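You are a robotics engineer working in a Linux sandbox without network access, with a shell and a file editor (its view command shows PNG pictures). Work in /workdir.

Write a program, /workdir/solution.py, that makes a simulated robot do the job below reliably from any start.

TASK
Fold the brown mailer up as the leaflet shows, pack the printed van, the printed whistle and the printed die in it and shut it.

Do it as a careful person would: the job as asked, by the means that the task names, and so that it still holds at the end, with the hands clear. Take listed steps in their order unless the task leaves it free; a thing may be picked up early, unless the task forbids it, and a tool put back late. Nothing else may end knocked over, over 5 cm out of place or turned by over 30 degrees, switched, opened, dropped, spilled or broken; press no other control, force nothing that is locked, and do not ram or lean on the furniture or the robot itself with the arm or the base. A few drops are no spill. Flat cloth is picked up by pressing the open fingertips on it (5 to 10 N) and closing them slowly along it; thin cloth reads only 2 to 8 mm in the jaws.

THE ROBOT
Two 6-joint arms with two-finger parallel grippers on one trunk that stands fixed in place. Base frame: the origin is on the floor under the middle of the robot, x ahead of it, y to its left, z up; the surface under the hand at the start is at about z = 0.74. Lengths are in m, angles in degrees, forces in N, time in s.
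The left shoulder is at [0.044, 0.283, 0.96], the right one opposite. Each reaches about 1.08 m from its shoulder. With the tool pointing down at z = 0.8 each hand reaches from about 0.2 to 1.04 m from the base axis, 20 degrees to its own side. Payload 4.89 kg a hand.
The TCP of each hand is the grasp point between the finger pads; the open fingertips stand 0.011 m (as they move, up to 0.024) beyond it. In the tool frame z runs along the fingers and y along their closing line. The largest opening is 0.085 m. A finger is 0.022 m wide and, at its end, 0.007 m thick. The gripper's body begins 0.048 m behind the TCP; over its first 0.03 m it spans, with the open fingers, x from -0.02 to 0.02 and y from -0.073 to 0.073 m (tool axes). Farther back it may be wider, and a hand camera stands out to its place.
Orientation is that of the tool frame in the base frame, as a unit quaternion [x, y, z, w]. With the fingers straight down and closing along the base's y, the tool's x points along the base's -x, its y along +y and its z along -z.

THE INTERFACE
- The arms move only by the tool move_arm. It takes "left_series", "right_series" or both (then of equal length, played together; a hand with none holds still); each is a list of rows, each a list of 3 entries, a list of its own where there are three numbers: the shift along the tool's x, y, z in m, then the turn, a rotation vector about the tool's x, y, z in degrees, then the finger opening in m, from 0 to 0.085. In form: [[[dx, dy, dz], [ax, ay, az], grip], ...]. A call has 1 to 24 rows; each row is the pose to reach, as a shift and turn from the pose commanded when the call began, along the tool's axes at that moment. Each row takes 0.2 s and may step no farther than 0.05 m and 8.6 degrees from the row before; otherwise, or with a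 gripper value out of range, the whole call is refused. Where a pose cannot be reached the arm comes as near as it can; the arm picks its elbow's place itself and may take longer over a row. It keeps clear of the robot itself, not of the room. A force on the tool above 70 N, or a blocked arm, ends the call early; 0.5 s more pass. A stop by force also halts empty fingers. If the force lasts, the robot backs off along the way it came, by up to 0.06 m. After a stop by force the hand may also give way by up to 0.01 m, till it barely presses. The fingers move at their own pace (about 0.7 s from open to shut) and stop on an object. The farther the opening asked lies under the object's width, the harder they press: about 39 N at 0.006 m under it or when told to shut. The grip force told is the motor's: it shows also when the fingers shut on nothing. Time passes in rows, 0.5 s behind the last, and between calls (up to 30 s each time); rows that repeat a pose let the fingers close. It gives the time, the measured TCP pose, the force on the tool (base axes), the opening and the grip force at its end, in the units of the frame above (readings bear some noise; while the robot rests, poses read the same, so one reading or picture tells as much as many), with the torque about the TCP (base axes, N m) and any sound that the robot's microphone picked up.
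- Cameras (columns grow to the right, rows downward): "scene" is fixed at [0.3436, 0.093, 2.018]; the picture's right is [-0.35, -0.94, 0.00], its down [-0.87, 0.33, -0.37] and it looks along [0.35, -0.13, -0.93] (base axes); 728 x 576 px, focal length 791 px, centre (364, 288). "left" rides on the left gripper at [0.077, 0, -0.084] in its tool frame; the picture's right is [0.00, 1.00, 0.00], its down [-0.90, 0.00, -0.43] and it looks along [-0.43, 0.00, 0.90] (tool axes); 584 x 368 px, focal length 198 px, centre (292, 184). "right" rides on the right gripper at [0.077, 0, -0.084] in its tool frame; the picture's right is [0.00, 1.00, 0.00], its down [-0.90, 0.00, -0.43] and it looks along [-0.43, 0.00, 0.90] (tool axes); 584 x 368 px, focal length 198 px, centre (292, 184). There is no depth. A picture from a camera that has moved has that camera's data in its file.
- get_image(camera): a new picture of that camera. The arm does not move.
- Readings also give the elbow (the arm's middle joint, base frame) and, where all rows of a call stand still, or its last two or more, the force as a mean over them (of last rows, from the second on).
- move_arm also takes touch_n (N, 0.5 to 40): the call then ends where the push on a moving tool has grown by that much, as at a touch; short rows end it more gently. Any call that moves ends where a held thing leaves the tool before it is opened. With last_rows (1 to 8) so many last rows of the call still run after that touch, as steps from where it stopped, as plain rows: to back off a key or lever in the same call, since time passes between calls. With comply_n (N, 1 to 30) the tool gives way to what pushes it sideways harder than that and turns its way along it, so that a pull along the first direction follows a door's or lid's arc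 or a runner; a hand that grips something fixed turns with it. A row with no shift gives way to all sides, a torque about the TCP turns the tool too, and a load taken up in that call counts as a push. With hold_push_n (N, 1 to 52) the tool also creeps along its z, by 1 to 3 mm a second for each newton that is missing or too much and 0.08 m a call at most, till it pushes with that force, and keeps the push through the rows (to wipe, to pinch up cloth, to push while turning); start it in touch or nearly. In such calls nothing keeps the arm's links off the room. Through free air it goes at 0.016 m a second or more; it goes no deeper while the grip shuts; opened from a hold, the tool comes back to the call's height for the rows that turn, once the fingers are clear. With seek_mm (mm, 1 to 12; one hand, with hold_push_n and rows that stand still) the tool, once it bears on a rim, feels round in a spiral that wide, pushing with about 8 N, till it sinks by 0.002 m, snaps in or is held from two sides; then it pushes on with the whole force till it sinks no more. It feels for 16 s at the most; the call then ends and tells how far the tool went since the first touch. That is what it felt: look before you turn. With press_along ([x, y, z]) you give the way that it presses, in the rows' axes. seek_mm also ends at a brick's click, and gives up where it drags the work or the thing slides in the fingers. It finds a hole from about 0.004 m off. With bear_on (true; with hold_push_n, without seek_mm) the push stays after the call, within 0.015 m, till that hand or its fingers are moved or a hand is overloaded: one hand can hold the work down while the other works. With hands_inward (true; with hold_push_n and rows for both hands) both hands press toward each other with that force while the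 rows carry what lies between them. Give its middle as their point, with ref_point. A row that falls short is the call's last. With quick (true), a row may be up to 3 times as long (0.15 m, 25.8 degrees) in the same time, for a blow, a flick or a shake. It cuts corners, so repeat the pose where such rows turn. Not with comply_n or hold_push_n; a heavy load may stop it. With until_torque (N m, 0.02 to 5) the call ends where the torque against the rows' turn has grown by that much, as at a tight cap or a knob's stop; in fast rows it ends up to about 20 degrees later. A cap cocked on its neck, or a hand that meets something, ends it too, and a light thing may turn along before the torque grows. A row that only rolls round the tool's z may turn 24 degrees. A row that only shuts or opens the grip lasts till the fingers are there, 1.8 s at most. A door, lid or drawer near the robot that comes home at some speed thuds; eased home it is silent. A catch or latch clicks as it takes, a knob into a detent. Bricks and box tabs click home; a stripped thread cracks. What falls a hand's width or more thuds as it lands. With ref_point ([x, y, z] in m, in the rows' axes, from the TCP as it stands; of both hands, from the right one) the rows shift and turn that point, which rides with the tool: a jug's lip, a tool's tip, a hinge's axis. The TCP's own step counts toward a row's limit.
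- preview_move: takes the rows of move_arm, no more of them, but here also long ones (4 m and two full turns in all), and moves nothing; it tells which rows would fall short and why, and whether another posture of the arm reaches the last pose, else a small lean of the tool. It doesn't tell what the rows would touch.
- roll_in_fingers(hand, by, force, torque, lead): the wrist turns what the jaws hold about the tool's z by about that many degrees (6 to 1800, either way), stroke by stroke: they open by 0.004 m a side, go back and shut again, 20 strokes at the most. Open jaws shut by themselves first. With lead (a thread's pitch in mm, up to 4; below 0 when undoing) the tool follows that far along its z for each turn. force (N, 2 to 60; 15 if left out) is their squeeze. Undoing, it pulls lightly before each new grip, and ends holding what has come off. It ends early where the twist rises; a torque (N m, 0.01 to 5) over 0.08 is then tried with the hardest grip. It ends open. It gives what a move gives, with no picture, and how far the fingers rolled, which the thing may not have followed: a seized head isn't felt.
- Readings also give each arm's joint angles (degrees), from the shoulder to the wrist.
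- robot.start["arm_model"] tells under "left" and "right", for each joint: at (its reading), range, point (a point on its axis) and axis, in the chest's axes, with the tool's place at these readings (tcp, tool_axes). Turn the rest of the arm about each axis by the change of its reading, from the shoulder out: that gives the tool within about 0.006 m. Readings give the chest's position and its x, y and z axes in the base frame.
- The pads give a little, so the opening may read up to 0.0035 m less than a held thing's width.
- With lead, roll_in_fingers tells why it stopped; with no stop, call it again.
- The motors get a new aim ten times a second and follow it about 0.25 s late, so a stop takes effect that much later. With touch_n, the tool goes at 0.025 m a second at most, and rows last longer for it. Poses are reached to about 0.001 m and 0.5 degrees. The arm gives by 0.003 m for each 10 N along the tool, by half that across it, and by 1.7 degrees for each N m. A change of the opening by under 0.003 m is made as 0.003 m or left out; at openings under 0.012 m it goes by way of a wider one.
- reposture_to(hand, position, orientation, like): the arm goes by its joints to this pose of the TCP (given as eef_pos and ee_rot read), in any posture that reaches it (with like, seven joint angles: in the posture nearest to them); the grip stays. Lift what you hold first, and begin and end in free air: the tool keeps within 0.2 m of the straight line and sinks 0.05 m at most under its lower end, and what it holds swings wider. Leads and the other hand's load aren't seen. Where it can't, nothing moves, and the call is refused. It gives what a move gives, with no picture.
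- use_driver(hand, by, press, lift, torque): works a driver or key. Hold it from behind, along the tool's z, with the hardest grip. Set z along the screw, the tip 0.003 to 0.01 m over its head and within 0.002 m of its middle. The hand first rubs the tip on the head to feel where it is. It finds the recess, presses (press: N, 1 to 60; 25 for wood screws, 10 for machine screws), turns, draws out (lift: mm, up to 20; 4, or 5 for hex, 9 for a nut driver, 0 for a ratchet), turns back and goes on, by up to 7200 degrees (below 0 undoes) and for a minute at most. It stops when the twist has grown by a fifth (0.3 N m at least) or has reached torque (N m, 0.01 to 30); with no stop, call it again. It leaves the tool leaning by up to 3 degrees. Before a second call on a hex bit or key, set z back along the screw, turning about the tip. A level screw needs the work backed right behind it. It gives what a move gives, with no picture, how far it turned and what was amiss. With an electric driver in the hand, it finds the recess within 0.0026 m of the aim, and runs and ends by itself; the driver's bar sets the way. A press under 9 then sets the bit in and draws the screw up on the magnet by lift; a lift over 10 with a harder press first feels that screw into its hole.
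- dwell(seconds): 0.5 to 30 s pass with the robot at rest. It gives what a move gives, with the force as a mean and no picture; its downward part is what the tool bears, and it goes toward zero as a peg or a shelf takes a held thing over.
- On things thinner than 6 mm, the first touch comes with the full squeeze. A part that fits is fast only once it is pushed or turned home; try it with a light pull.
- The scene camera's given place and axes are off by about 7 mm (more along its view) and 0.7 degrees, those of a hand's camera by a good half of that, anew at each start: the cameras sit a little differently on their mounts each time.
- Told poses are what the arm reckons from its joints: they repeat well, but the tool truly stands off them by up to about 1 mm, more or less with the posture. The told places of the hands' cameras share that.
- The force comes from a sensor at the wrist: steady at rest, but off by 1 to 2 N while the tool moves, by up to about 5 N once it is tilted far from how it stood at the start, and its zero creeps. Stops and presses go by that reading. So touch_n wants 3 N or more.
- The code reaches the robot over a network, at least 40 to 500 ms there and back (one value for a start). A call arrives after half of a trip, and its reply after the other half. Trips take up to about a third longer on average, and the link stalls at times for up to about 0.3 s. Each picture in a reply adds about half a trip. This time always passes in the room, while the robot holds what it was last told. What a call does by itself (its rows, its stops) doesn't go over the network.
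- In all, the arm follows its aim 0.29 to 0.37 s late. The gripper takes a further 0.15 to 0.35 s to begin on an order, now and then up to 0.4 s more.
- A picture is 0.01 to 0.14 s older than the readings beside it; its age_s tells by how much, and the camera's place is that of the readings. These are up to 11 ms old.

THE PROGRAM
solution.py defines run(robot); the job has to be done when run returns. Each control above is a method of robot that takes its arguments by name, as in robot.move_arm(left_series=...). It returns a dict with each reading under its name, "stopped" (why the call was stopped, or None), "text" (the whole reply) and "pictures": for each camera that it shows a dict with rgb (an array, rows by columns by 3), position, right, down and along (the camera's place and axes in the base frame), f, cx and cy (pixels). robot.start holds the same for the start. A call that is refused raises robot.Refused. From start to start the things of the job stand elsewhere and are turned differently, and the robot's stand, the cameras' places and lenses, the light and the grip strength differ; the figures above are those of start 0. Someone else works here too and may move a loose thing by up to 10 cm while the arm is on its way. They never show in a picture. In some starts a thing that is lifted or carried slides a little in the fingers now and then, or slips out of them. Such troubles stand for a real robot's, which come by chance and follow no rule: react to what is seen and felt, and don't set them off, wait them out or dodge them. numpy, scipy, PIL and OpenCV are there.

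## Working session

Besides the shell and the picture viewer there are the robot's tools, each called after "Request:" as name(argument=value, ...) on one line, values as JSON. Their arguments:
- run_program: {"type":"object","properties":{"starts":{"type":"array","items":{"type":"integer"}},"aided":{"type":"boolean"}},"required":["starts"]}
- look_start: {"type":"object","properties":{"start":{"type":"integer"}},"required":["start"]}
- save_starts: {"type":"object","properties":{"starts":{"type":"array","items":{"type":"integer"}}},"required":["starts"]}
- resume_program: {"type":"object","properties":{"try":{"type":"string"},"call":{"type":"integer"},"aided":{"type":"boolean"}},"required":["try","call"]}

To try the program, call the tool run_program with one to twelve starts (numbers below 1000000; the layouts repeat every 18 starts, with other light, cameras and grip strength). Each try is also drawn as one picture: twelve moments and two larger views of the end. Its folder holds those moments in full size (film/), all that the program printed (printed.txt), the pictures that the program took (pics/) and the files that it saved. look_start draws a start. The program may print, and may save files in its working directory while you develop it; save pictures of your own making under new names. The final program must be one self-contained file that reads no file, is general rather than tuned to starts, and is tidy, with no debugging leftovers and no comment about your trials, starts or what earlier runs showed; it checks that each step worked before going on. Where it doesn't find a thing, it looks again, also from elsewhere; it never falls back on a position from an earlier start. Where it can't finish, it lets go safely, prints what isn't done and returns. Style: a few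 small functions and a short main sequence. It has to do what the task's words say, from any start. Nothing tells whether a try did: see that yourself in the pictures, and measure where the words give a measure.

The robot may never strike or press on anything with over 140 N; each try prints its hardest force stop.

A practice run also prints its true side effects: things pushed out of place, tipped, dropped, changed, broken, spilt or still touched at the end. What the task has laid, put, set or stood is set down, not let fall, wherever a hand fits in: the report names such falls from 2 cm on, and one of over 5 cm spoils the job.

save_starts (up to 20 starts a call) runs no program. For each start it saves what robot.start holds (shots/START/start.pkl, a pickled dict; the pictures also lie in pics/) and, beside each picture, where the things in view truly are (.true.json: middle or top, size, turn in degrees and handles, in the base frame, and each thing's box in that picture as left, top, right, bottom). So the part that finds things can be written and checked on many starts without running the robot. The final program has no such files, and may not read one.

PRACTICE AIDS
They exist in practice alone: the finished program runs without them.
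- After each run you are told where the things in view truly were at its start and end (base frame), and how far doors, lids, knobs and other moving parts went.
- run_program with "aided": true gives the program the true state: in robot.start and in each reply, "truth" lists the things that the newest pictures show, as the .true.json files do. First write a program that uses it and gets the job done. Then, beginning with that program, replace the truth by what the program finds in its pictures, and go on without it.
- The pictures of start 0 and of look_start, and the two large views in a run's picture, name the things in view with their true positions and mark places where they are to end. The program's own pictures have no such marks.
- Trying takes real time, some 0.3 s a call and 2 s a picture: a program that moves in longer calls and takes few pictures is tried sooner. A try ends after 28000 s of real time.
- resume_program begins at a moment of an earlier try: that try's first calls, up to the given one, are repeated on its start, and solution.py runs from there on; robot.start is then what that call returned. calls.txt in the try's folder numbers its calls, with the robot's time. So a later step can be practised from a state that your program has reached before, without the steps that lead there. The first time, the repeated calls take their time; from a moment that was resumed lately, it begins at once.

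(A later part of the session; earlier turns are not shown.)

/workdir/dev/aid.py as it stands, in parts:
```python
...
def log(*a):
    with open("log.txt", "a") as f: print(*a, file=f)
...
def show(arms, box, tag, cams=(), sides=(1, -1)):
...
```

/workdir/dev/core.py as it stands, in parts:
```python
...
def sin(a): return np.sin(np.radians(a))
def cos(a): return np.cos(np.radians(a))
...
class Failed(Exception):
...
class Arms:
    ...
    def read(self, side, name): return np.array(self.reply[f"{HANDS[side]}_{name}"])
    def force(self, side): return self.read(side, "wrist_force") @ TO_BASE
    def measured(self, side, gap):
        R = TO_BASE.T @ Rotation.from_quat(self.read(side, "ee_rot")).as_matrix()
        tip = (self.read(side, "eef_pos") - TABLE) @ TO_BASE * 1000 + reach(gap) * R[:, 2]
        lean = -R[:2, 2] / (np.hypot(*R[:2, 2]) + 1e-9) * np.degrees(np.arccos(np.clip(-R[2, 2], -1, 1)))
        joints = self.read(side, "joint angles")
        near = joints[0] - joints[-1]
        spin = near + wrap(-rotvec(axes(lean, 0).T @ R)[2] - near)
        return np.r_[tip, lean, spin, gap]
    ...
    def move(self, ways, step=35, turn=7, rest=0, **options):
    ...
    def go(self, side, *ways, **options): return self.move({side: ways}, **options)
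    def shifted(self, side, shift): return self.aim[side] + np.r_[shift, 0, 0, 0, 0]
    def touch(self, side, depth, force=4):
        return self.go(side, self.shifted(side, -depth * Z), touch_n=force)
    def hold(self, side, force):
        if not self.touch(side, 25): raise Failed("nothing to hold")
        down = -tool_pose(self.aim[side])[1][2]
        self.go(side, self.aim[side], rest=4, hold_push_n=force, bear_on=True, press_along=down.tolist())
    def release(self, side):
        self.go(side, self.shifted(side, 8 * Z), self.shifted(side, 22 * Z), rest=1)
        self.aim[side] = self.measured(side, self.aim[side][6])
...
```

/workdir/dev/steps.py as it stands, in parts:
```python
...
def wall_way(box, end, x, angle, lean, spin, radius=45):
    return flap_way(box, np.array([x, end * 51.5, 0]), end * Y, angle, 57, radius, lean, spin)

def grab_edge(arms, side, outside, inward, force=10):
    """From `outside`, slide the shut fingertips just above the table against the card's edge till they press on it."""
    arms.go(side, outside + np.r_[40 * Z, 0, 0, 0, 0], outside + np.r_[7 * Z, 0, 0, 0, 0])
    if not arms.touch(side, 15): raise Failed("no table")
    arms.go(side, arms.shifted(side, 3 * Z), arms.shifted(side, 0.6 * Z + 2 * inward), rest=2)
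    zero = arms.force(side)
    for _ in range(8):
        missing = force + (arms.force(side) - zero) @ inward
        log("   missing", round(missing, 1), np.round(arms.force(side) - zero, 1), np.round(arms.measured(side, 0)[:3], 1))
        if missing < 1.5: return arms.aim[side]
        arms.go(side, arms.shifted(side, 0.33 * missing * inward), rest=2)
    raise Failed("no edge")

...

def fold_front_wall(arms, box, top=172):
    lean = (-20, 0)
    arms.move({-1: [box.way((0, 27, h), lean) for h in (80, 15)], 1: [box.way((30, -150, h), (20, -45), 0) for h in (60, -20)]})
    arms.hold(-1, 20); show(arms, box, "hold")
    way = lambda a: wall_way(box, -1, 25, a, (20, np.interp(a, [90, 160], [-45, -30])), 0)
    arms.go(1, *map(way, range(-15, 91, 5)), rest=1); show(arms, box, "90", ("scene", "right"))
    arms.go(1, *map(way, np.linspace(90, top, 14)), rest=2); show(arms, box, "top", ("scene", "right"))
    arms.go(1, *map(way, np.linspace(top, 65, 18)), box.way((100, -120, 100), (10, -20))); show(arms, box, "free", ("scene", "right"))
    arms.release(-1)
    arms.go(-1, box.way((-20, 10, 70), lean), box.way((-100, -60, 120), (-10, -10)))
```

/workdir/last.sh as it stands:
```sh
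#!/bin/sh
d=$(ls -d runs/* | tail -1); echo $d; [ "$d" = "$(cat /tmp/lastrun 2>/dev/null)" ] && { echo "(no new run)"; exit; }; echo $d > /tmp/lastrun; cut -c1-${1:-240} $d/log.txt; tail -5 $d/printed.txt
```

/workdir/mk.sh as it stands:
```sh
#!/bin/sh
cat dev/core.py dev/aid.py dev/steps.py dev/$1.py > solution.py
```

```bash
cd /workdir && ./last.sh 200
```

```text
runs/020_start11
[4] hold t=24.0 |r [ 30. 278.  40.] e=[ 0.1 -0.1 -0.1] F=[-0.  0.  0.] w=0.0 |l [ 15. -28.  12.] e=[0. 0. 0.] F=[-2.  0. 22.] w=0.0 
   missing 10.0 [0. 0. 0.] [110.1 922.3   0.4]
   missing 10.0 [-0.1  0.  -0.1] [110.7 919.    0.8]
   missing 3.3 [-0.5  6.7  0. ] [111.  917.    0.9]
   missing 3.9 [-0.3  6.1  0. ] [111.  917.    0.9]
   missing 1.2 [ 0.1  8.8 -0.3] [111.  916.8   1.2]
[12] raised t=38.3 |r [ 32. 234. 100.] e=[0.9 3.4 3.1] F=[0. 7. 4.] w=0.0 |l [ 16. -29.  12.] e=[ 0.4 -0.7 -0.2] F=[-2. -2. 22.] w=0.0 
      l=38 tf=10 | [0.644, -0.08, 0.741] -90.0 0 
[14] let t=40.5 |r [ 30. 278.  15.] e=[-0.3  0.8 -0.4] F=[ 1. -0.  0.] w=0.0 |l [ 16. -29.  12.] e=[ 0.4 -0.7 -0.2] F=[-2. -2. 22.] w=0.0 
      l=13 tf=1 | [0.644, -0.08, 0.741] -90.0 0 
[16] under t=44.6 |r [ 51. 234.  10.] e=[ 0.5  1.1 -0. ] F=[3. 2. 1.] w=0.0 |l [ 16. -29.  12.] e=[ 0.2 -0.4 -0.2] F=[-1. -1. 22.] w=0.0 
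      bw=1 l=16 tf=1 | [0.644, -0.08, 0.741] -89.0 0 
[18] 21 t=46.4 |r [ 50. 229.  43.] e=[-0.2  0.4 -0.1] F=[ 1. -0. -0.] w=0.0 |l [ 15. -29.  12.] e=[ 0.1 -0.2 -0.2] F=[-2.  0. 22.] w=0.0 
      bw=6 l=22 tf=1 | [0.644, -0.08, 0.741] -89.0 0 
[20] 45 t=48.5 |r [ 50. 198. 110.] e=[-0.5  1.  -0.1] F=[0. 2. 1.] w=0.0 |l [ 15. -29.  12.] e=[ 0.1 -0.3 -0.2] F=[-2.  0. 22.] w=0.0 
      bw=17 l=35 tf=3 | [0.644, -0.08, 0.741] -89.0 0 
[22] 70 t=50.5 |r [ 50. 130. 165.] e=[0.2 1.1 0.2] F=[1. 2. 1.] w=0.0 |l [ 16. -29.  12.] e=[ 0.3 -0.3 -0.2] F=[-2.  0. 22.] w=0.0 
      bw=43 l=36 tf=3 | [0.644, -0.08, 0.741] -89.0 0 
[24] 95 t=52.6 |r [ 39.  55. 107.] e=[0.4 0.9 0.2] F=[1. 2. 2.] w=0.0 |l [ 16. -29.  12.] e=[ 0.3 -0.3 -0.1] F=[-2.  0. 22.] w=0.0 
      bw=44 l=81 tf=1 | [0.644, -0.08, 0.741] -89.0 0 
[26] 120 t=54.6 |r [31. 39. 48.] e=[0.9 1.3 2.2] F=[3. 2. 7.] w=0.0 |l [ 16. -29.  12.] e=[ 0.2 -0.2 -0.2] F=[-2.  1. 22.] w=0.0 
      bw=30 llw=-3 l=137 rlw=-3 tf=1 | [0.644, -0.08, 0.741] -89.0 0 
[28] 145 t=57.0 |r [30. 24. 41.] e=[0.1 5.  7.6] F=[-1.  8. 14.] w=0.0 |l [ 16. -29.  12.] e=[ 0.3 -0.3 -0.1] F=[-2. -0. 21.] w=0.0 
      bw=38 llw=-3? l=140 rlw=-10 tf=-8 | [0.644, -0.08, 0.741] -89.0 0 
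[30] top t=59.5 |r [30. 11. 27.] e=[ 0.2  2.7 12.9] F=[ 3. -3. 28.] w=0.0 |l [ 16. -30.  11.] e=[ 0.3 -1.2 -0.3] F=[-1. -1. 23.] w=0.0 
      bw=59 llw=-19 l=144 rlw=-19 tf=-60 | [0.644, -0.08, 0.741] -89.0 0 
[34] free t=66.1 |r [ 99. 141.  60.] e=[-0.7  0.6 -0.2] F=[0. 0. 0.] w=0.0 |l [ 16. -30.  12.] e=[ 0.2 -1.6 -0.1] F=[-1. -2. 22.] w=0.0 
      bw=22 llw=-19? l=86 rlw=-6 tf=-16 | [0.645, -0.08, 0.741] -89.0 0 
[39] back t=74.9 |r [199. -59. 149.] e=[-1.1  0.7 -0.8] F=[-0. -0.  1.] w=0.0 |l [-60. -60. 121.] e=[ 0.3 -0.2  0.7] F=[-0. -0.  1.] w=0.0 
      bw=22? llw=-6 l=86 rlw=-6? tf=-16 | [0.645, -0.08, 0.741] -89.0 0 
```

```bash
cd /workdir && python - <<'E'
s=open('dev/steps.py').read()
a=s.index("def grab_edge"); b=s.index("def fold_front_wall")
new='''def table_level(arms, side, spot):
    arms.go(side, spot + np.r_[40 * Z, 0, 0, 0, 0], spot + np.r_[7 * Z, 0, 0, 0, 0])
    if not arms.touch(side, 15): raise Failed("no table")
    level = arms.aim[side][2] + 0.6
    arms.go(side, arms.shifted(side, 3 * Z), arms.shifted(side, 0.6 * Z), rest=2)
    return level

def press_edge(arms, side, inward, force=10):
    """Slide the shut fingertips just above the table against the card's edge till they press on it."""
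    zero = arms.force(side)
    for _ in range(8):
        missing = force + (arms.force(side) - zero) @ inward
        log("   missing", round(missing, 1), np.round(arms.force(side) - zero, 1), np.round(arms.measured(side, 0)[:3], 1))
        if missing < 1.5: return arms.aim[side]
        arms.go(side, arms.shifted(side, 0.33 * missing * inward), rest=2)
    raise Failed("no edge")

def arc(start, outward, radius, angle, shorter=0, lower=0):
    r = radius - shorter
    return start + np.r_[(r * cos(angle) - radius) * outward + (r * sin(angle) - lower) * Z, 0, 0, 0, 0]

def fold_back_wall(arms, box, top=168):
    lean, out = (-20, -52), box.R @ Y
    arms.move({-1: [box.way((15, -28, h), lean) for h in (60, 20)], 1: [box.way((30, 200, 60), spin=90), box.way((30, 276, 40), spin=170)]})
    arms.hold(-1, 22); show(arms, box, "hold")
    level = table_level(arms, 1, box.way((30, 276, 0), spin=170))
    start = press_edge(arms, 1, -out)
    arms.go(1, *[arc(start, out, 151, a, a / 25, max(0, a - 40) / 2) for a in (1, 2, 4, 7, *range(10, 91, 4))], rest=1); show(arms, box, "raised", ("scene",))
    arms.go(1, box.way((30, 118, 70), spin=170), box.way((30, 127, 30), spin=170), box.way((30, 127, level), spin=170), rest=2); show(arms, box, "root", ("scene",))
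    start = press_edge(arms, 1, -out); show(arms, box, "pressed", ("scene",))
    arms.go(1, *[arc(start, out, 59, a, a / 25, max(0, a - 45) / 3) for a in (2, 4, 7, *range(10, 51, 4))], rest=1); show(arms, box, "50", ("scene",))
    arms.go(1, *[arc(start, out, 59, a, 2, max(0, a - 45) / 3) for a in range(54, 91, 4)], rest=1); show(arms, box, "90", ("scene",))
    way = lambda a: wall_way(box, 1, 30, a, (np.interp(a, [90, 120], [0, 10]), 0), 170)
    arms.go(1, *map(way, np.linspace(100, 145, 10)), rest=2); show(arms, box, "145", ("scene",))
    arms.go(1, *map(way, np.linspace(145, top, 6)), rest=2); show(arms, box, "top", ("scene", "left", "right"))
    arms.go(1, *[wall_way(box, 1, 30, a, (10, np.interp(a, [70, 110, 150], [30, 20, 0])), 165) for a in np.linspace(top, 70, 18)], box.way((100, 140, 60), (25, 20), 150)); show(arms, box, "free", ("scene", "left"))
    arms.release(-1)
    arms.move({-1: [box.way((-60, -60, 120), (-20, -10))], 1: [box.way((220, 100, 150), (10, 0), 120), box.way((200, -60, 150), (10, -10), 0)]})

'''
open('dev/steps.py','w').write(s[:a]+new+s[b:])
E
./mk.sh t2 && python dev/dry.py
```

```text
22 {'arms': (24, 'pad', 'pad')}
26 {'arms': (24, 'pad', 'pad')}
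[4] hold [10] raised [12] root [14] pressed [16] 50 [18] 90 [20] 145 [22] top [26] free [31] back
```

Request:
resume_program(try="016_start11", call=7, aided=true)

```text
start 11: the program ran to its end; ended at 52 s after 26 calls; force stops 0; side effects: mailer is still touched; mailer back is still touched; mailer lid is still touched; picture: runs/021_start11/film.png
truly, at the start (base frame, m): brown mailer middle [0.763, 0.027, 0.741], turned -89.0 degrees; printed van middle [0.847, -0.341, 0.75], turned -175.0 degrees; brown mailer inside top [0.767, 0.027, 0.743], turned -89.0 degrees; printed whistle middle [0.988, -0.289, 0.748], turned -148.0 degrees; printed die middle [0.934, 0.219, 0.75], turned 23.0 degrees; brown mailer left front ear middle [0.682, 0.128, 0.741], turned to -0.0 degrees (shut 90.0, open 0.0); brown mailer left inner wall middle [0.759, 0.204, 0.741], turned to -0.0 degrees (shut 90.0, open 0.0); brown mailer left wall top middle [0.76, 0.172, 0.741], turned to -0.0 degrees (shut 90.0, open 0.0); nozzle middle [0.775, 0.335, 0.761], turned -90.0 degrees; brown mailer left outer wall middle [0.761, 0.14, 0.741], turned to -0.0 degrees (shut 90.0, open 0.0); nozzle holder middle [0.771, 0.335, 0.749], turned -90.0 degrees; brown mailer right inner wall middle [0.768, -0.149, 0.741], turned to -0.0 degrees (shut 90.0, open 0.0); brown mailer front wall middle [0.683, 0.025, 0.741], turned to 0.0 degrees (shut 90.0, open 0.0); brown mailer right wall top middle [0.767, -0.118, 0.741], turned to -0.0 degrees (shut 90.0, open 0.0); brown mailer left back ear middle [0.84, 0.132, 0.741], turned to 0.0 degrees (shut 90.0, open 0.0); silicone sock middle [0.715, 0.47, 0.757], turned 0.0 degrees
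truly, at the end (base frame, m): brown mailer middle [0.644, -0.08, 0.741], turned -90.0 degrees; printed van middle [0.847, -0.341, 0.75], turned -175.0 degrees; brown mailer inside top [0.648, -0.08, 0.743], turned -90.0 degrees; printed whistle middle [0.988, -0.289, 0.748], turned -148.0 degrees; printed die middle [0.934, 0.219, 0.75], turned 23.0 degrees; brown mailer front wall middle [0.564, -0.081, 0.741], turned to 0.0 degrees (shut 90.0, open 0.0); brown mailer back wall middle [0.725, -0.08, 0.741], turned to -0.0 degrees (shut 90.0, open 0.0); brown mailer lid middle [0.804, -0.08, 0.742], turned to 0.9 degrees (shut 90.0, open 0.0); brown mailer right back ear middle [0.723, -0.182, 0.742], turned to 0.3 degrees (shut 90.0, open 0.0); brown mailer right lid wing middle [0.804, -0.173, 0.742], turned to 0.1 degrees (shut 90.0, open 0.0); brown mailer right front ear middle [0.565, -0.183, 0.741], turned to 0.0 degrees (shut 90.0, open 0.0); brown mailer left front ear middle [0.565, 0.022, 0.742], turned to 0.1 degrees (shut 90.0, open 0.0); brown mailer right outer wall middle [0.644, -0.193, 0.741], turned to 0.0 degrees (shut 90.0, open 0.0); brown mailer tuck flap middle [0.878, -0.08, 0.748], turned to 11.5 degrees (shut 90.0, open 0.0); brown mailer left outer wall middle [0.644, 0.032, 0.742], turned to 0.0 degrees (shut 90.0, open 0.0); brown mailer left lid wing middle [0.804, 0.013, 0.742], turned to 0.1 degrees (shut 90.0, open 0.0)
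truly, parts that move: brown mailer left front ear turns from 90 (shut) to 0 (open) degrees: -0 at the start, -0 to 0.1 on the way, 0.1 at the end; brown mailer left inner wall turns from 90 (shut) to 0 (open) degrees: -0 at the start, -0 to -0 on the way, 0 at the end; brown mailer left wall top turns from 90 (shut) to 0 (open) degrees: -0 at the start, -0 to 0.1 on the way, 0.1 at the end; brown mailer left outer wall turns from 90 (shut) to 0 (open) degrees: -0 at the start, -0 to -0 on the way, 0 at the end; brown mailer right inner wall turns from 90 (shut) to 0 (open) degrees: -0 at the start, -0 to -0 on the way, 0 at the end; brown mailer front wall turns from 90 (shut) to 0 (open) degrees: 0 at the start, 0 to 0 on the way, 0 at the end; brown mailer right wall top turns from 90 (shut) to 0 (open) degrees: -0 at the start, -0 to -0 on the way, 0 at the end; brown mailer left back ear turns from 90 (shut) to 0 (open) degrees: 0 at the start, 0 to 0 on the way, 0 at the end
```

```bash
cd /workdir && ./last.sh 200
```

```text
runs/021_start11
[4] hold t=23.9 |r [ 30. 275.  40.] e=[-0.4 -0.5  0.3] F=[ 0. -0.  1.] w=0.0 |l [ 15. -29.  12.] e=[0. 0. 0.] F=[-2.  0. 21.] w=0.0 
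   missing 10.0 [0. 0. 0.] [109.9 920.2   0.5]
   missing 8.8 [ 0.4  1.2 -0.2] [109.6 917.6   0.9]
   missing 2.3 [ 0.4  7.7 -0.2] [110.2 916.6   1. ]
   missing 1.0 [ 1.3  9.  -0.1] [110.3 916.5   1. ]
[12] raised t=38.6 |r [ 30. 118. 122.] e=[-0.4  0.5 -0.6] F=[-1.  1.  0.] w=0.0 |l [ 15. -29.  12.] e=[ 0.3 -0.7 -0.3] F=[-2. -1. 22.] w=0.0 
      l=15 tf=12 | [0.644, -0.08, 0.741] -90.0 0 
[14] root t=40.9 |r [ 30. 128.   3.] e=[-0.2  1.   2.1] F=[ 1. -0.  6.] w=0.0 |l [ 15. -29.  12.] e=[ 0.3 -0.7 -0.3] F=[-2. -1. 21.] w=0.0 
      tf=12 | [0.644, -0.08, 0.741] -90.0 0 
   missing 10.0 [0. 0. 0.] [109.8 773.    2.8]
   missing 7.2 [-1.   2.8  0.1] [109.7 771.1   2.8]
   missing 6.6 [-0.8  3.4 -0.5] [109.6 768.5   2.7]
   missing 6.5 [-0.5  3.5 -0.9] [109.9 766.4   2.8]
   missing 7.3 [-0.8  2.7 -1.2] [109.4 764.3   3. ]
   missing 6.9 [-0.4  3.1 -0.7] [109.7 761.9   2.9]
   missing 6.9 [-0.7  3.1 -0.3] [109.6 759.4   2.8]
   missing 6.4 [-0.6  3.6 -0.4] [109.7 757.6   2.9]
FAILED 23 no edge [37.4, 57.6, 0.0, 103.6, 216.6, 103.5, 30.5] [13.9, 50.2, 0.0, 74.6, 125.1, 90.1, -156.2]
[23] end t=51.7 |r [ 30. 111.   3.] e=[-0.4  2.4  2.1] F=[0. 3. 6.] w=0.0 |l [ 15. -28.  12.] e=[ 0.3 -0.7 -0.3] F=[-2. -1. 21.] w=0.0 
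      l=1 tf=12 | [0.644, -0.08, 0.741] -90.0 0 
```

```bash
cd /workdir && python - <<'E'
s=open('dev/steps.py').read()
old=s[s.index("    arms.go(1, *[arc(start, out, 151, a, a / 25, max"):s.index("    arms.go(1, box.way((30, 118, 70)")]
new='''    arms.go(1, *[arc(start, out, 151, a, a / 40) for a in (1, 2, 4, 7, *range(10, 32, 3))], rest=1); show(arms, box, "raised", ("scene",))
    arms.go(1, *[arc(start, out, 151, a, s) for a, s in ((26, 0), (20, -3), (12, -8), (3, -8), (3, -1))], rest=1); show(arms, box, "let", ("scene",))
    arms.go(1, *[arc(start, out, 151, a, 1, 16) for a in range(10, 91, 4)], rest=1); show(arms, box, "up", ("scene",))
'''
open('dev/steps.py','w').write(s.replace(old,new))
E
./mk.sh t2 && python dev/dry.py
```

```text
25 {'arms': (24, 'pad', 'pad')}
29 {'arms': (24, 'pad', 'pad')}
[4] hold [9] raised [11] let [13] up [15] root [17] pressed [19] 50 [21] 90 [23] 145 [25] top [29] free [34] back
```

Request:
resume_program(try="016_start11", call=7, aided=true)

```text
start 11: the program ran to its end; ended at 46 s after 21 calls; force stops 1, the hardest at 96 N; side effects: mailer is still touched; mailer flap is still touched; picture: runs/022_start11/film.png
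truly, at the start (base frame, m): brown mailer middle [0.763, 0.027, 0.741], turned -89.0 degrees; printed van middle [0.847, -0.341, 0.75], turned -175.0 degrees; brown mailer inside top [0.767, 0.027, 0.743], turned -89.0 degrees; printed whistle middle [0.988, -0.289, 0.748], turned -148.0 degrees; printed die middle [0.934, 0.219, 0.75], turned 23.0 degrees; brown mailer left front ear middle [0.682, 0.128, 0.741], turned to -0.0 degrees (shut 90.0, open 0.0); brown mailer left inner wall middle [0.759, 0.204, 0.741], turned to -0.0 degrees (shut 90.0, open 0.0); brown mailer left wall top middle [0.76, 0.172, 0.741], turned to -0.0 degrees (shut 90.0, open 0.0); nozzle middle [0.775, 0.335, 0.761], turned -90.0 degrees; brown mailer left outer wall middle [0.761, 0.14, 0.741], turned to -0.0 degrees (shut 90.0, open 0.0); nozzle holder middle [0.771, 0.335, 0.749], turned -90.0 degrees; brown mailer right inner wall middle [0.768, -0.149, 0.741], turned to -0.0 degrees (shut 90.0, open 0.0); brown mailer front wall middle [0.683, 0.025, 0.741], turned to 0.0 degrees (shut 90.0, open 0.0); brown mailer right wall top middle [0.767, -0.118, 0.741], turned to -0.0 degrees (shut 90.0, open 0.0); brown mailer left back ear middle [0.84, 0.132, 0.741], turned to 0.0 degrees (shut 90.0, open 0.0); silicone sock middle [0.715, 0.47, 0.757], turned 0.0 degrees
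truly, at the end (base frame, m): brown mailer middle [0.644, -0.081, 0.742], turned -91.0 degrees; printed van middle [0.847, -0.341, 0.75], turned -175.0 degrees; brown mailer inside top [0.648, -0.081, 0.743], turned -91.0 degrees; printed whistle middle [0.988, -0.289, 0.748], turned -148.0 degrees; printed die middle [0.934, 0.219, 0.75], turned 23.0 degrees; brown mailer tuck flap middle [0.754, -0.083, 0.875], turned to 2.5 degrees (shut 90.0, open 0.0); brown mailer front wall middle [0.564, -0.08, 0.742], turned to 1.0 degrees (shut 90.0, open 0.0); brown mailer lid middle [0.754, -0.083, 0.8], turned to 81.5 degrees (shut 90.0, open 0.0); brown mailer right lid wing middle [0.752, -0.176, 0.8], turned to 0.0 degrees (shut 90.0, open 0.0); brown mailer right front ear middle [0.563, -0.182, 0.742], turned to 0.1 degrees (shut 90.0, open 0.0); brown mailer left front ear middle [0.566, 0.022, 0.742], turned to 0.2 degrees (shut 90.0, open 0.0); brown mailer right outer wall middle [0.642, -0.194, 0.742], turned to 0.1 degrees (shut 90.0, open 0.0); brown mailer back wall middle [0.724, -0.082, 0.746], turned to 7.1 degrees (shut 90.0, open 0.0); brown mailer left outer wall middle [0.646, 0.031, 0.742], turned to 0.1 degrees (shut 90.0, open 0.0); brown mailer left lid wing middle [0.755, 0.01, 0.8], turned to 0.1 degrees (shut 90.0, open 0.0); brown mailer right wall top middle [0.642, -0.226, 0.742], turned to 0.0 degrees (shut 90.0, open 0.0)
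truly, parts that move: brown mailer left front ear turns from 90 (shut) to 0 (open) degrees: -0 at the start, -0 to 0.2 on the way, 0.2 at the end; brown mailer left inner wall turns from 90 (shut) to 0 (open) degrees: -0 at the start, -0 to -0 on the way, 0 at the end; brown mailer left wall top turns from 90 (shut) to 0 (open) degrees: -0 at the start, -0 to 0.1 on the way, 0.1 at the end; brown mailer left outer wall turns from 90 (shut) to 0 (open) degrees: -0 at the start, -0 to 0.1 on the way, 0.1 at the end; brown mailer right inner wall turns from 90 (shut) to 0 (open) degrees: -0 at the start, -0 to -0 on the way, 0 at the end; brown mailer front wall turns from 90 (shut) to 0 (open) degrees: 0 at the start, 0 to 1 on the way, 1 at the end; brown mailer right wall top turns from 90 (shut) to 0 (open) degrees: -0 at the start, -0 to -0 on the way, 0 at the end; brown mailer left back ear turns from 90 (shut) to 0 (open) degrees: 0 at the start, 0 to 0 on the way, 0 at the end
```

```bash
cd /workdir && ./last.sh 200
```

```text
runs/022_start11
[4] hold t=23.8 |r [ 30. 276.  40.] e=[-0.2  0.1  0.1] F=[0. 0. 1.] w=0.0 |l [ 15. -28.  12.] e=[0. 0. 0.] F=[-3.  0. 21.] w=0.0 
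   missing 10.0 [0. 0. 0.] [110.2 920.8   0.5]
   missing 8.2 [ 0.   1.8 -0.4] [109.9 917.6   0.5]
   missing 2.3 [0.6 7.7 0. ] [110.5 916.9   0.7]
   missing 2.1 [0.4 7.9 0.2] [110.5 916.9   0.7]
   missing 0.4 [ 0.6  9.6 -0.3] [110.4 916.7   0.7]
[12] raised t=36.6 |r [ 31. 250.  81.] e=[1.1 3.2 2.9] F=[0. 9. 4.] w=0.0 |l [ 15. -30.  12.] e=[ 0.5 -1.  -0. ] F=[-2. -2. 22.] w=0.0 
      bw=3 l=24 tf=11 | [0.644, -0.08, 0.741] -90.0 0 
[14] let t=38.7 |r [ 30. 271.   9.] e=[0.2 1.3 0. ] F=[-1.  4.  1.] w=0.0 |l [ 15. -30.  12.] e=[ 0.5 -1.  -0. ] F=[-2. -2. 22.] w=0.0 
      l=6 tf=1 | [0.644, -0.08, 0.741] -90.0 0 
[16] up t=44.0 |r [ 30. 118. 135.] e=[ 0.1 -0.1  0.5] F=[0. 2. 0.] w=0.0 |l [ 15. -30.  12.] e=[ 0.4 -1.6 -0. ] F=[-2. -4. 22.] w=0.0 
      bw=12 l=78 tf=4 | [0.643, -0.081, 0.741] -90.0 0 
FAILED 18 stopped in row 4 (right hand): the force on the tool passed its limit at 96 N (the readings are from after the stop); the commanded pose is now the measured one [37.4, 57.6, 0.0, 103.7, 216.
[18] end t=45.4 |r [ 29. 129. 105.] e=[0. 0. 0.] F=[-1. -0.  2.] w=0.0 |l [ 14. -28.  13.] e=[ 0.4 -1.5  1.2] F=[-1. -2.  7.] w=0.0 ['stops so far: 1, the hardest at 96 N', 'stopped in row 4 (right ha
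      bw=7 fw=1 l=82 tf=2 | [0.644, -0.081, 0.742] -91.0 1 
```

```bash
cd /workdir && python - <<'E'
s=open('dev/steps.py').read()
s=s.replace("*range(10, 32, 3))], rest=1)","*range(10, 35, 3))], rest=1)").replace("((26, 0), (20, -3), (12, -8), (3, -8), (3, -1))","((28, 0), (21, -3), (12, -8), (3, -8), (3, -2))")
s=s.replace("for a in range(10, 91, 4)], rest=1); show(arms, box, \"up\"","for a in range(10, 91, 4)], box.way((30, 70, 125), spin=170), box.way((30, 45, 105), spin=170), rest=1); show(arms, box, \"up\"")
s=s.replace("arms.go(1, box.way((30, 118, 70), spin=170), box.way((30, 127, 30), spin=170), box.way((30, 127, level), spin=170), rest=2)","arms.go(1, box.way((30, 90, 45), spin=170), box.way((30, 126, 15), spin=170), box.way((30, 126, level), spin=170), step=12, rest=2)")
s=s.replace("start = press_edge(arms, 1, -out)\n","start = press_edge(arms, 1, -out, 8)\n")
open('dev/steps.py','w').write(s)
E
./mk.sh t2 && python dev/dry.py
```

```text
[4] hold FAILED 15 [15] end
```

Request:
resume_program(try="016_start11", call=7, aided=true)

```text
start 11: the program ran to its end; ended at 82 s after 43 calls; force stops 0; side effects: none; picture: runs/023_start11/film.png
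truly, at the start (base frame, m): brown mailer middle [0.763, 0.027, 0.741], turned -89.0 degrees; printed van middle [0.847, -0.341, 0.75], turned -175.0 degrees; brown mailer inside top [0.767, 0.027, 0.743], turned -89.0 degrees; printed whistle middle [0.988, -0.289, 0.748], turned -148.0 degrees; printed die middle [0.934, 0.219, 0.75], turned 23.0 degrees; brown mailer left front ear middle [0.682, 0.128, 0.741], turned to -0.0 degrees (shut 90.0, open 0.0); brown mailer left inner wall middle [0.759, 0.204, 0.741], turned to -0.0 degrees (shut 90.0, open 0.0); brown mailer left wall top middle [0.76, 0.172, 0.741], turned to -0.0 degrees (shut 90.0, open 0.0); nozzle middle [0.775, 0.335, 0.761], turned -90.0 degrees; brown mailer left outer wall middle [0.761, 0.14, 0.741], turned to -0.0 degrees (shut 90.0, open 0.0); nozzle holder middle [0.771, 0.335, 0.749], turned -90.0 degrees; brown mailer right inner wall middle [0.768, -0.149, 0.741], turned to -0.0 degrees (shut 90.0, open 0.0); brown mailer front wall middle [0.683, 0.025, 0.741], turned to 0.0 degrees (shut 90.0, open 0.0); brown mailer right wall top middle [0.767, -0.118, 0.741], turned to -0.0 degrees (shut 90.0, open 0.0); brown mailer left back ear middle [0.84, 0.132, 0.741], turned to 0.0 degrees (shut 90.0, open 0.0); silicone sock middle [0.715, 0.47, 0.757], turned 0.0 degrees
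truly, at the end (base frame, m): brown mailer middle [0.643, -0.081, 0.741], turned -90.0 degrees; printed van middle [0.847, -0.341, 0.75], turned -175.0 degrees; brown mailer inside top [0.647, -0.081, 0.743], turned -90.0 degrees; printed whistle middle [0.988, -0.289, 0.748], turned -148.0 degrees; printed die middle [0.934, 0.219, 0.75], turned 23.0 degrees; brown mailer left lid wing middle [0.708, 0.012, 0.849], turned to 0.1 degrees (shut 90.0, open 0.0); brown mailer left front ear middle [0.565, 0.022, 0.742], turned to 0.1 degrees (shut 90.0, open 0.0); brown mailer lid middle [0.707, -0.081, 0.849], turned to -1.5 degrees (shut 90.0, open 0.0); brown mailer front wall middle [0.563, -0.08, 0.742], turned to 0.0 degrees (shut 90.0, open 0.0); brown mailer tuck flap middle [0.718, -0.081, 0.923], turned to -0.9 degrees (shut 90.0, open 0.0); brown mailer left outer wall middle [0.644, 0.032, 0.742], turned to 0.0 degrees (shut 90.0, open 0.0); brown mailer left wall top middle [0.644, 0.064, 0.742], turned to 0.0 degrees (shut 90.0, open 0.0); brown mailer left back ear middle [0.711, 0.017, 0.768], turned to -34.5 degrees (shut 90.0, open 0.0); brown mailer back wall middle [0.698, -0.081, 0.771], turned to 84.0 degrees (shut 90.0, open 0.0); brown mailer right lid wing middle [0.707, -0.174, 0.849], turned to 0.0 degrees (shut 90.0, open 0.0); brown mailer right inner wall middle [0.642, -0.257, 0.742], turned to 0.0 degrees (shut 90.0, open 0.0)
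truly, parts that move: brown mailer left front ear turns from 90 (shut) to 0 (open) degrees: -0 at the start, -0 to 0.1 on the way, 0.1 at the end; brown mailer left inner wall turns from 90 (shut) to 0 (open) degrees: -0 at the start, -0 to -0 on the way, 0 at the end; brown mailer left wall top turns from 90 (shut) to 0 (open) degrees: -0 at the start, -0 to 0.1 on the way, 0 at the end; brown mailer left outer wall turns from 90 (shut) to 0 (open) degrees: -0 at the start, -0 to -0 on the way, 0 at the end; brown mailer right inner wall turns from 90 (shut) to 0 (open) degrees: -0 at the start, -0 to -0 on the way, 0 at the end; brown mailer front wall turns from 90 (shut) to 0 (open) degrees: 0 at the start, 0 to 0 on the way, 0 at the end; brown mailer right wall top turns from 90 (shut) to 0 (open) degrees: -0 at the start, -0 to -0 on the way, 0 at the end; brown mailer left back ear turns from 90 (shut) to 0 (open) degrees: 0 at the start, -34.5 to 0 on the way, -34.5 at the end
```

```bash
cd /workdir && ./last.sh 200
```

```text
runs/023_start11
[4] hold t=23.9 |r [ 30. 275.  40.] e=[-0.4 -0.5  0.3] F=[ 0. -0.  1.] w=0.0 |l [ 15. -29.  12.] e=[0. 0. 0.] F=[-2.  0. 21.] w=0.0 
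   missing 8.0 [0. 0. 0.] [109.9 920.2   0.5]
   missing 7.4 [0.3 0.6 0. ] [109.5 917.8   1.1]
   missing 4.0 [-0.4  4.  -0.2] [109.5 917.    1.2]
   missing 0.9 [ 0.2  7.1 -0.1] [109.6 916.8   1.2]
[11] raised t=35.5 |r [ 31. 245.  87.] e=[0.7 2.7 2.4] F=[0. 8. 3.] w=0.0 |l [ 15. -29.  12.] e=[ 0.1 -0.5  0. ] F=[-2. -1. 22.] w=0.0 
      bw=2 l=28 tf=11 | [0.644, -0.08, 0.741] -90.0 0 
[13] let t=37.5 |r [ 29. 271.   8.] e=[-0.7  0.2 -0.4] F=[-1.  0.  0.] w=0.0 |l [ 15. -29.  12.] e=[ 0.1 -0.5  0. ] F=[-2. -1. 22.] w=0.0 
      l=8 tf=1 | [0.644, -0.08, 0.741] -90.0 0 
[16] up t=44.1 |r [ 29.  45. 105.] e=[-0.6  0.4 -0.3] F=[-0.  0.  2.] w=0.0 |l [ 16. -30.  12.] e=[ 0.6 -0.8 -0.2] F=[-2. -2. 22.] w=0.0 
      bw=7 l=121 tf=3 | [0.644, -0.08, 0.741] -90.0 0 
[18] root t=48.0 |r [ 30. 126.   0.] e=[-0.5 -0.1 -0.3] F=[-0.  1.  1.] w=0.0 |l [ 16. -29.  12.] e=[ 0.6 -0.6 -0.2] F=[-2. -1. 22.] w=0.0 
      bw=2 l=108 tf=1 | [0.644, -0.08, 0.741] -90.0 0 
   missing 10.0 [0. 0. 0.] [109.5 770.9   0.4]
   missing 10.6 [ 0.5 -0.6 -0.3] [109.3 768.3   0.3]
   missing 7.9 [ 1.1  2.1 -1.1] [109.5 765.6   1. ]
   missing 1.8 [ 0.4  8.2 -0.2] [110.  764.9   2.1]
   missing 2.1 [ 0.6  7.9 -0.4] [110.  764.8   2.1]
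   missing 0.6 [0.5 9.4 0.1] [110.4 764.5   2.2]
[24] pressed t=54.8 |r [ 30. 119.   2.] e=[0.4 4.2 1.5] F=[ 0. 11.  1.] w=0.0 |l [ 16. -30.  12.] e=[ 0.7 -1.1 -0.2] F=[-2. -3. 22.] w=0.0 
      bw=5 l=108 tf=1 | [0.643, -0.081, 0.741] -90.0 0 
[26] 50 t=58.6 |r [30. 95. 44.] e=[0.4 2.5 1.3] F=[1. 6. 3.] w=0.0 |l [ 16. -30.  12.] e=[ 0.7 -1.2 -0.2] F=[-1. -3. 22.] w=0.0 
      bw=55 l=71 tf=1 | [0.643, -0.081, 0.741] -90.0 0 
[28] 90 t=61.7 |r [29. 57. 44.] e=[-0.7  1.2  1.3] F=[-0.  4.  3.] w=0.0 |l [ 16. -30.  12.] e=[ 0.7 -1.2 -0.2] F=[-1. -2. 22.] w=0.0 
      bw=96 l=57 tf=1 | [0.643, -0.081, 0.741] -90.0 0 
[30] 145 t=64.9 |r [30. 23. 36.] e=[-0.5  3.3  1.9] F=[-0.  8.  4.] w=0.0 |l [ 16. -30.  12.] e=[ 0.7 -1.2 -0.2] F=[-2. -3. 22.] w=0.0 
      bw=138 rbe=-7 tf=-1 | [0.643, -0.081, 0.741] -90.0 0 
[32] top t=67.3 |r [29. 13. 21.] e=[-0.6  4.3  5.8] F=[-1.  8. 13.] w=0.0 |l [ 16. -30.  12.] e=[ 0.7 -1.3 -0.2] F=[-1. -3. 21.] w=0.0 
      bw=159 l=-30 rbe=-72 tf=-1 | [0.643, -0.081, 0.741] -90.0 0 
[36] free t=73.0 |r [100. 140.  59.] e=[-0.2  0.1 -0.8] F=[-0.  0.  0.] w=0.0 |l [ 16. -30.  12.] e=[ 0.8 -1.2 -0.2] F=[-2. -2. 22.] w=0.0 
      bw=84 lbe=-34 l=-2 rbe=-34 tf=-1? | [0.643, -0.081, 0.741] -90.0 0 
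[41] back t=81.5 |r [199. -60. 149.] e=[-0.6 -0.  -1. ] F=[ 0. -0.  0.] w=0.0 |l [-60. -60. 120.] e=[ 0.4  0.3 -0.4] F=[ 0. -0.  1.] w=0.0 
      bw=84 lbe=-34 l=-2 rbe=-34? tf=-1 | [0.643, -0.081, 0.741] -90.0 0 
```

```bash
cd /workdir && grep -n "def spheres" -A28 dev/kin.py; ls runs/023_start11/pics/*.png | tail -4; cat dev/mont.py; python dev/mont.py v/a.png 2 1 $(ls runs/023_start11/pics/*.png | tail -3)
```

```text
28:    def spheres(s, q, g):
29-        """(centre, radius, name) spheres approximating wrist and gripper"""
30-        p, R, P, A = s.fk(q); out = []
31-        def cap(a, b, r, nm):
32-            n = int(np.linalg.norm(np.array(b) - a) / (0.6 * r)) + 1
33-            for k in range(n + 1): out.append((np.array(a) + (np.array(b) - a) * k / n, r, nm))
34-        w1 = P[3]; w2 = P[4]; w3 = w2 + A[4] * ((P[5] - w2) @ A[4]); d = (w2 - w1) / np.linalg.norm(w2 - w1); e = (w3 - w2) / np.linalg.norm(w3 - w2)
35-        cap(P[2], w1, 0.042, "fore"); cap(w1 - 0.02 * d, w2, 0.045, "w1"); cap(w2 - 0.02 * e, w3, 0.045, "w2")
36-        T = lambda x, y, z: p + R @ np.array([x, y, z]) / 1000
37-        cap(w3 - 0.02 * R[:, 2], T(0, 0, -150), 0.042, "w3"); cap(T(0, 0, -150), T(0, 0, -85), 0.0375, "palm")
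38-        cap(T(77, 0, -100), T(77, 0, -112), 0.024, "cam"); cap(T(35, 0, -125), T(70, 0, -115), 0.01, "stalk")
39-        u = g / 0.085; w = g * 500; tip = 11 + 13.2 * np.sqrt(max(0, 1 - u * u)) ** 1.3
40-        for sg in (-1, 1):
41-            for x in (-7, 0, 7): cap(T(x, sg * (w + 2.2), tip - 4), T(x, sg * (w + 4), tip - 35), 0.004, "pad")
42-            cap(T(0, sg * (w + 7), tip - 12), T(0, sg * (w + 8), tip - 40), 0.007, "finger")
43-            cap(T(0, sg * (w + 10), tip - 44), T(0, sg * (w + 22), tip - 52), 0.011, "link")
44-            cap(T(0, sg * (w + 22), tip - 52), T(0, sg * (53 + 8 * u), -64 - 22 * u), 0.012, "link")
45-            for x in (-12, 12): cap(T(x, sg * (w + 8), tip - 44), T(x, sg * 13, -77), 0.0075, "knuckle")
46-        return np.array([o[0] for o in out]), np.array([o[1] for o in out]), [o[2] for o in out]
47-ARMS = {h: Arm(S0["arm_model"][h]) for h in ("left", "right")}
48-def clearance(ql, gl, qr, gr):
49-    a, ra, na = ARMS["left"].spheres(ql, gl); b, rb, nb = ARMS["right"].spheres(qr, gr)
50-    D = np.linalg.norm(a[:, None] - b[None], axis=2) - ra[:, None] - rb[None]
51-    i, j = np.unravel_index(D.argmin(), D.shape); return D[i, j], na[i], nb[j]
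52-if __name__ == "__main__":
53-    for h, A in ARMS.items():
54-        p, R, P, ax = A.fk(A.q0); print(h, np.round(P, 3), np.round(p, 3))
55-    A = ARMS["right"]; DOWN = np.diag([-1., 1, -1])
56-    for z in (0.764, 0.85, 0.95):
runs/023_start11/pics/054_scene.png
runs/023_start11/pics/055_left.png
runs/023_start11/pics/060_right.png
runs/023_start11/pics/061_scene.png
import sys
from PIL import Image, ImageDraw
# mont.py out cols scale files...  (file may be name@x0,y0,x1,y1)
out,cols,sc=sys.argv[1],int(sys.argv[2]),float(sys.argv[3])
ims=[]
for f in sys.argv[4:]:
    n,*c=f.split('@'); im=Image.open(n).convert('RGB')
    if c: im=im.crop(tuple(int(v) for v in c[0].split(',')))
    im=im.resize((int(im.width*sc),int(im.height*sc)),Image.LANCZOS)
    ImageDraw.Draw(im).text((3,3),n.split('/')[-1],fill=(255,255,0)); ims.append(im)
w=max(i.width for i in ims);h=max(i.height for i in ims)
W=Image.new('RGB',(w*cols,h*((len(ims)+cols-1)//cols)))
for k,i in enumerate(ims): W.paste(i,(w*(k%cols),h*(k//cols)))
W.save(out)
```

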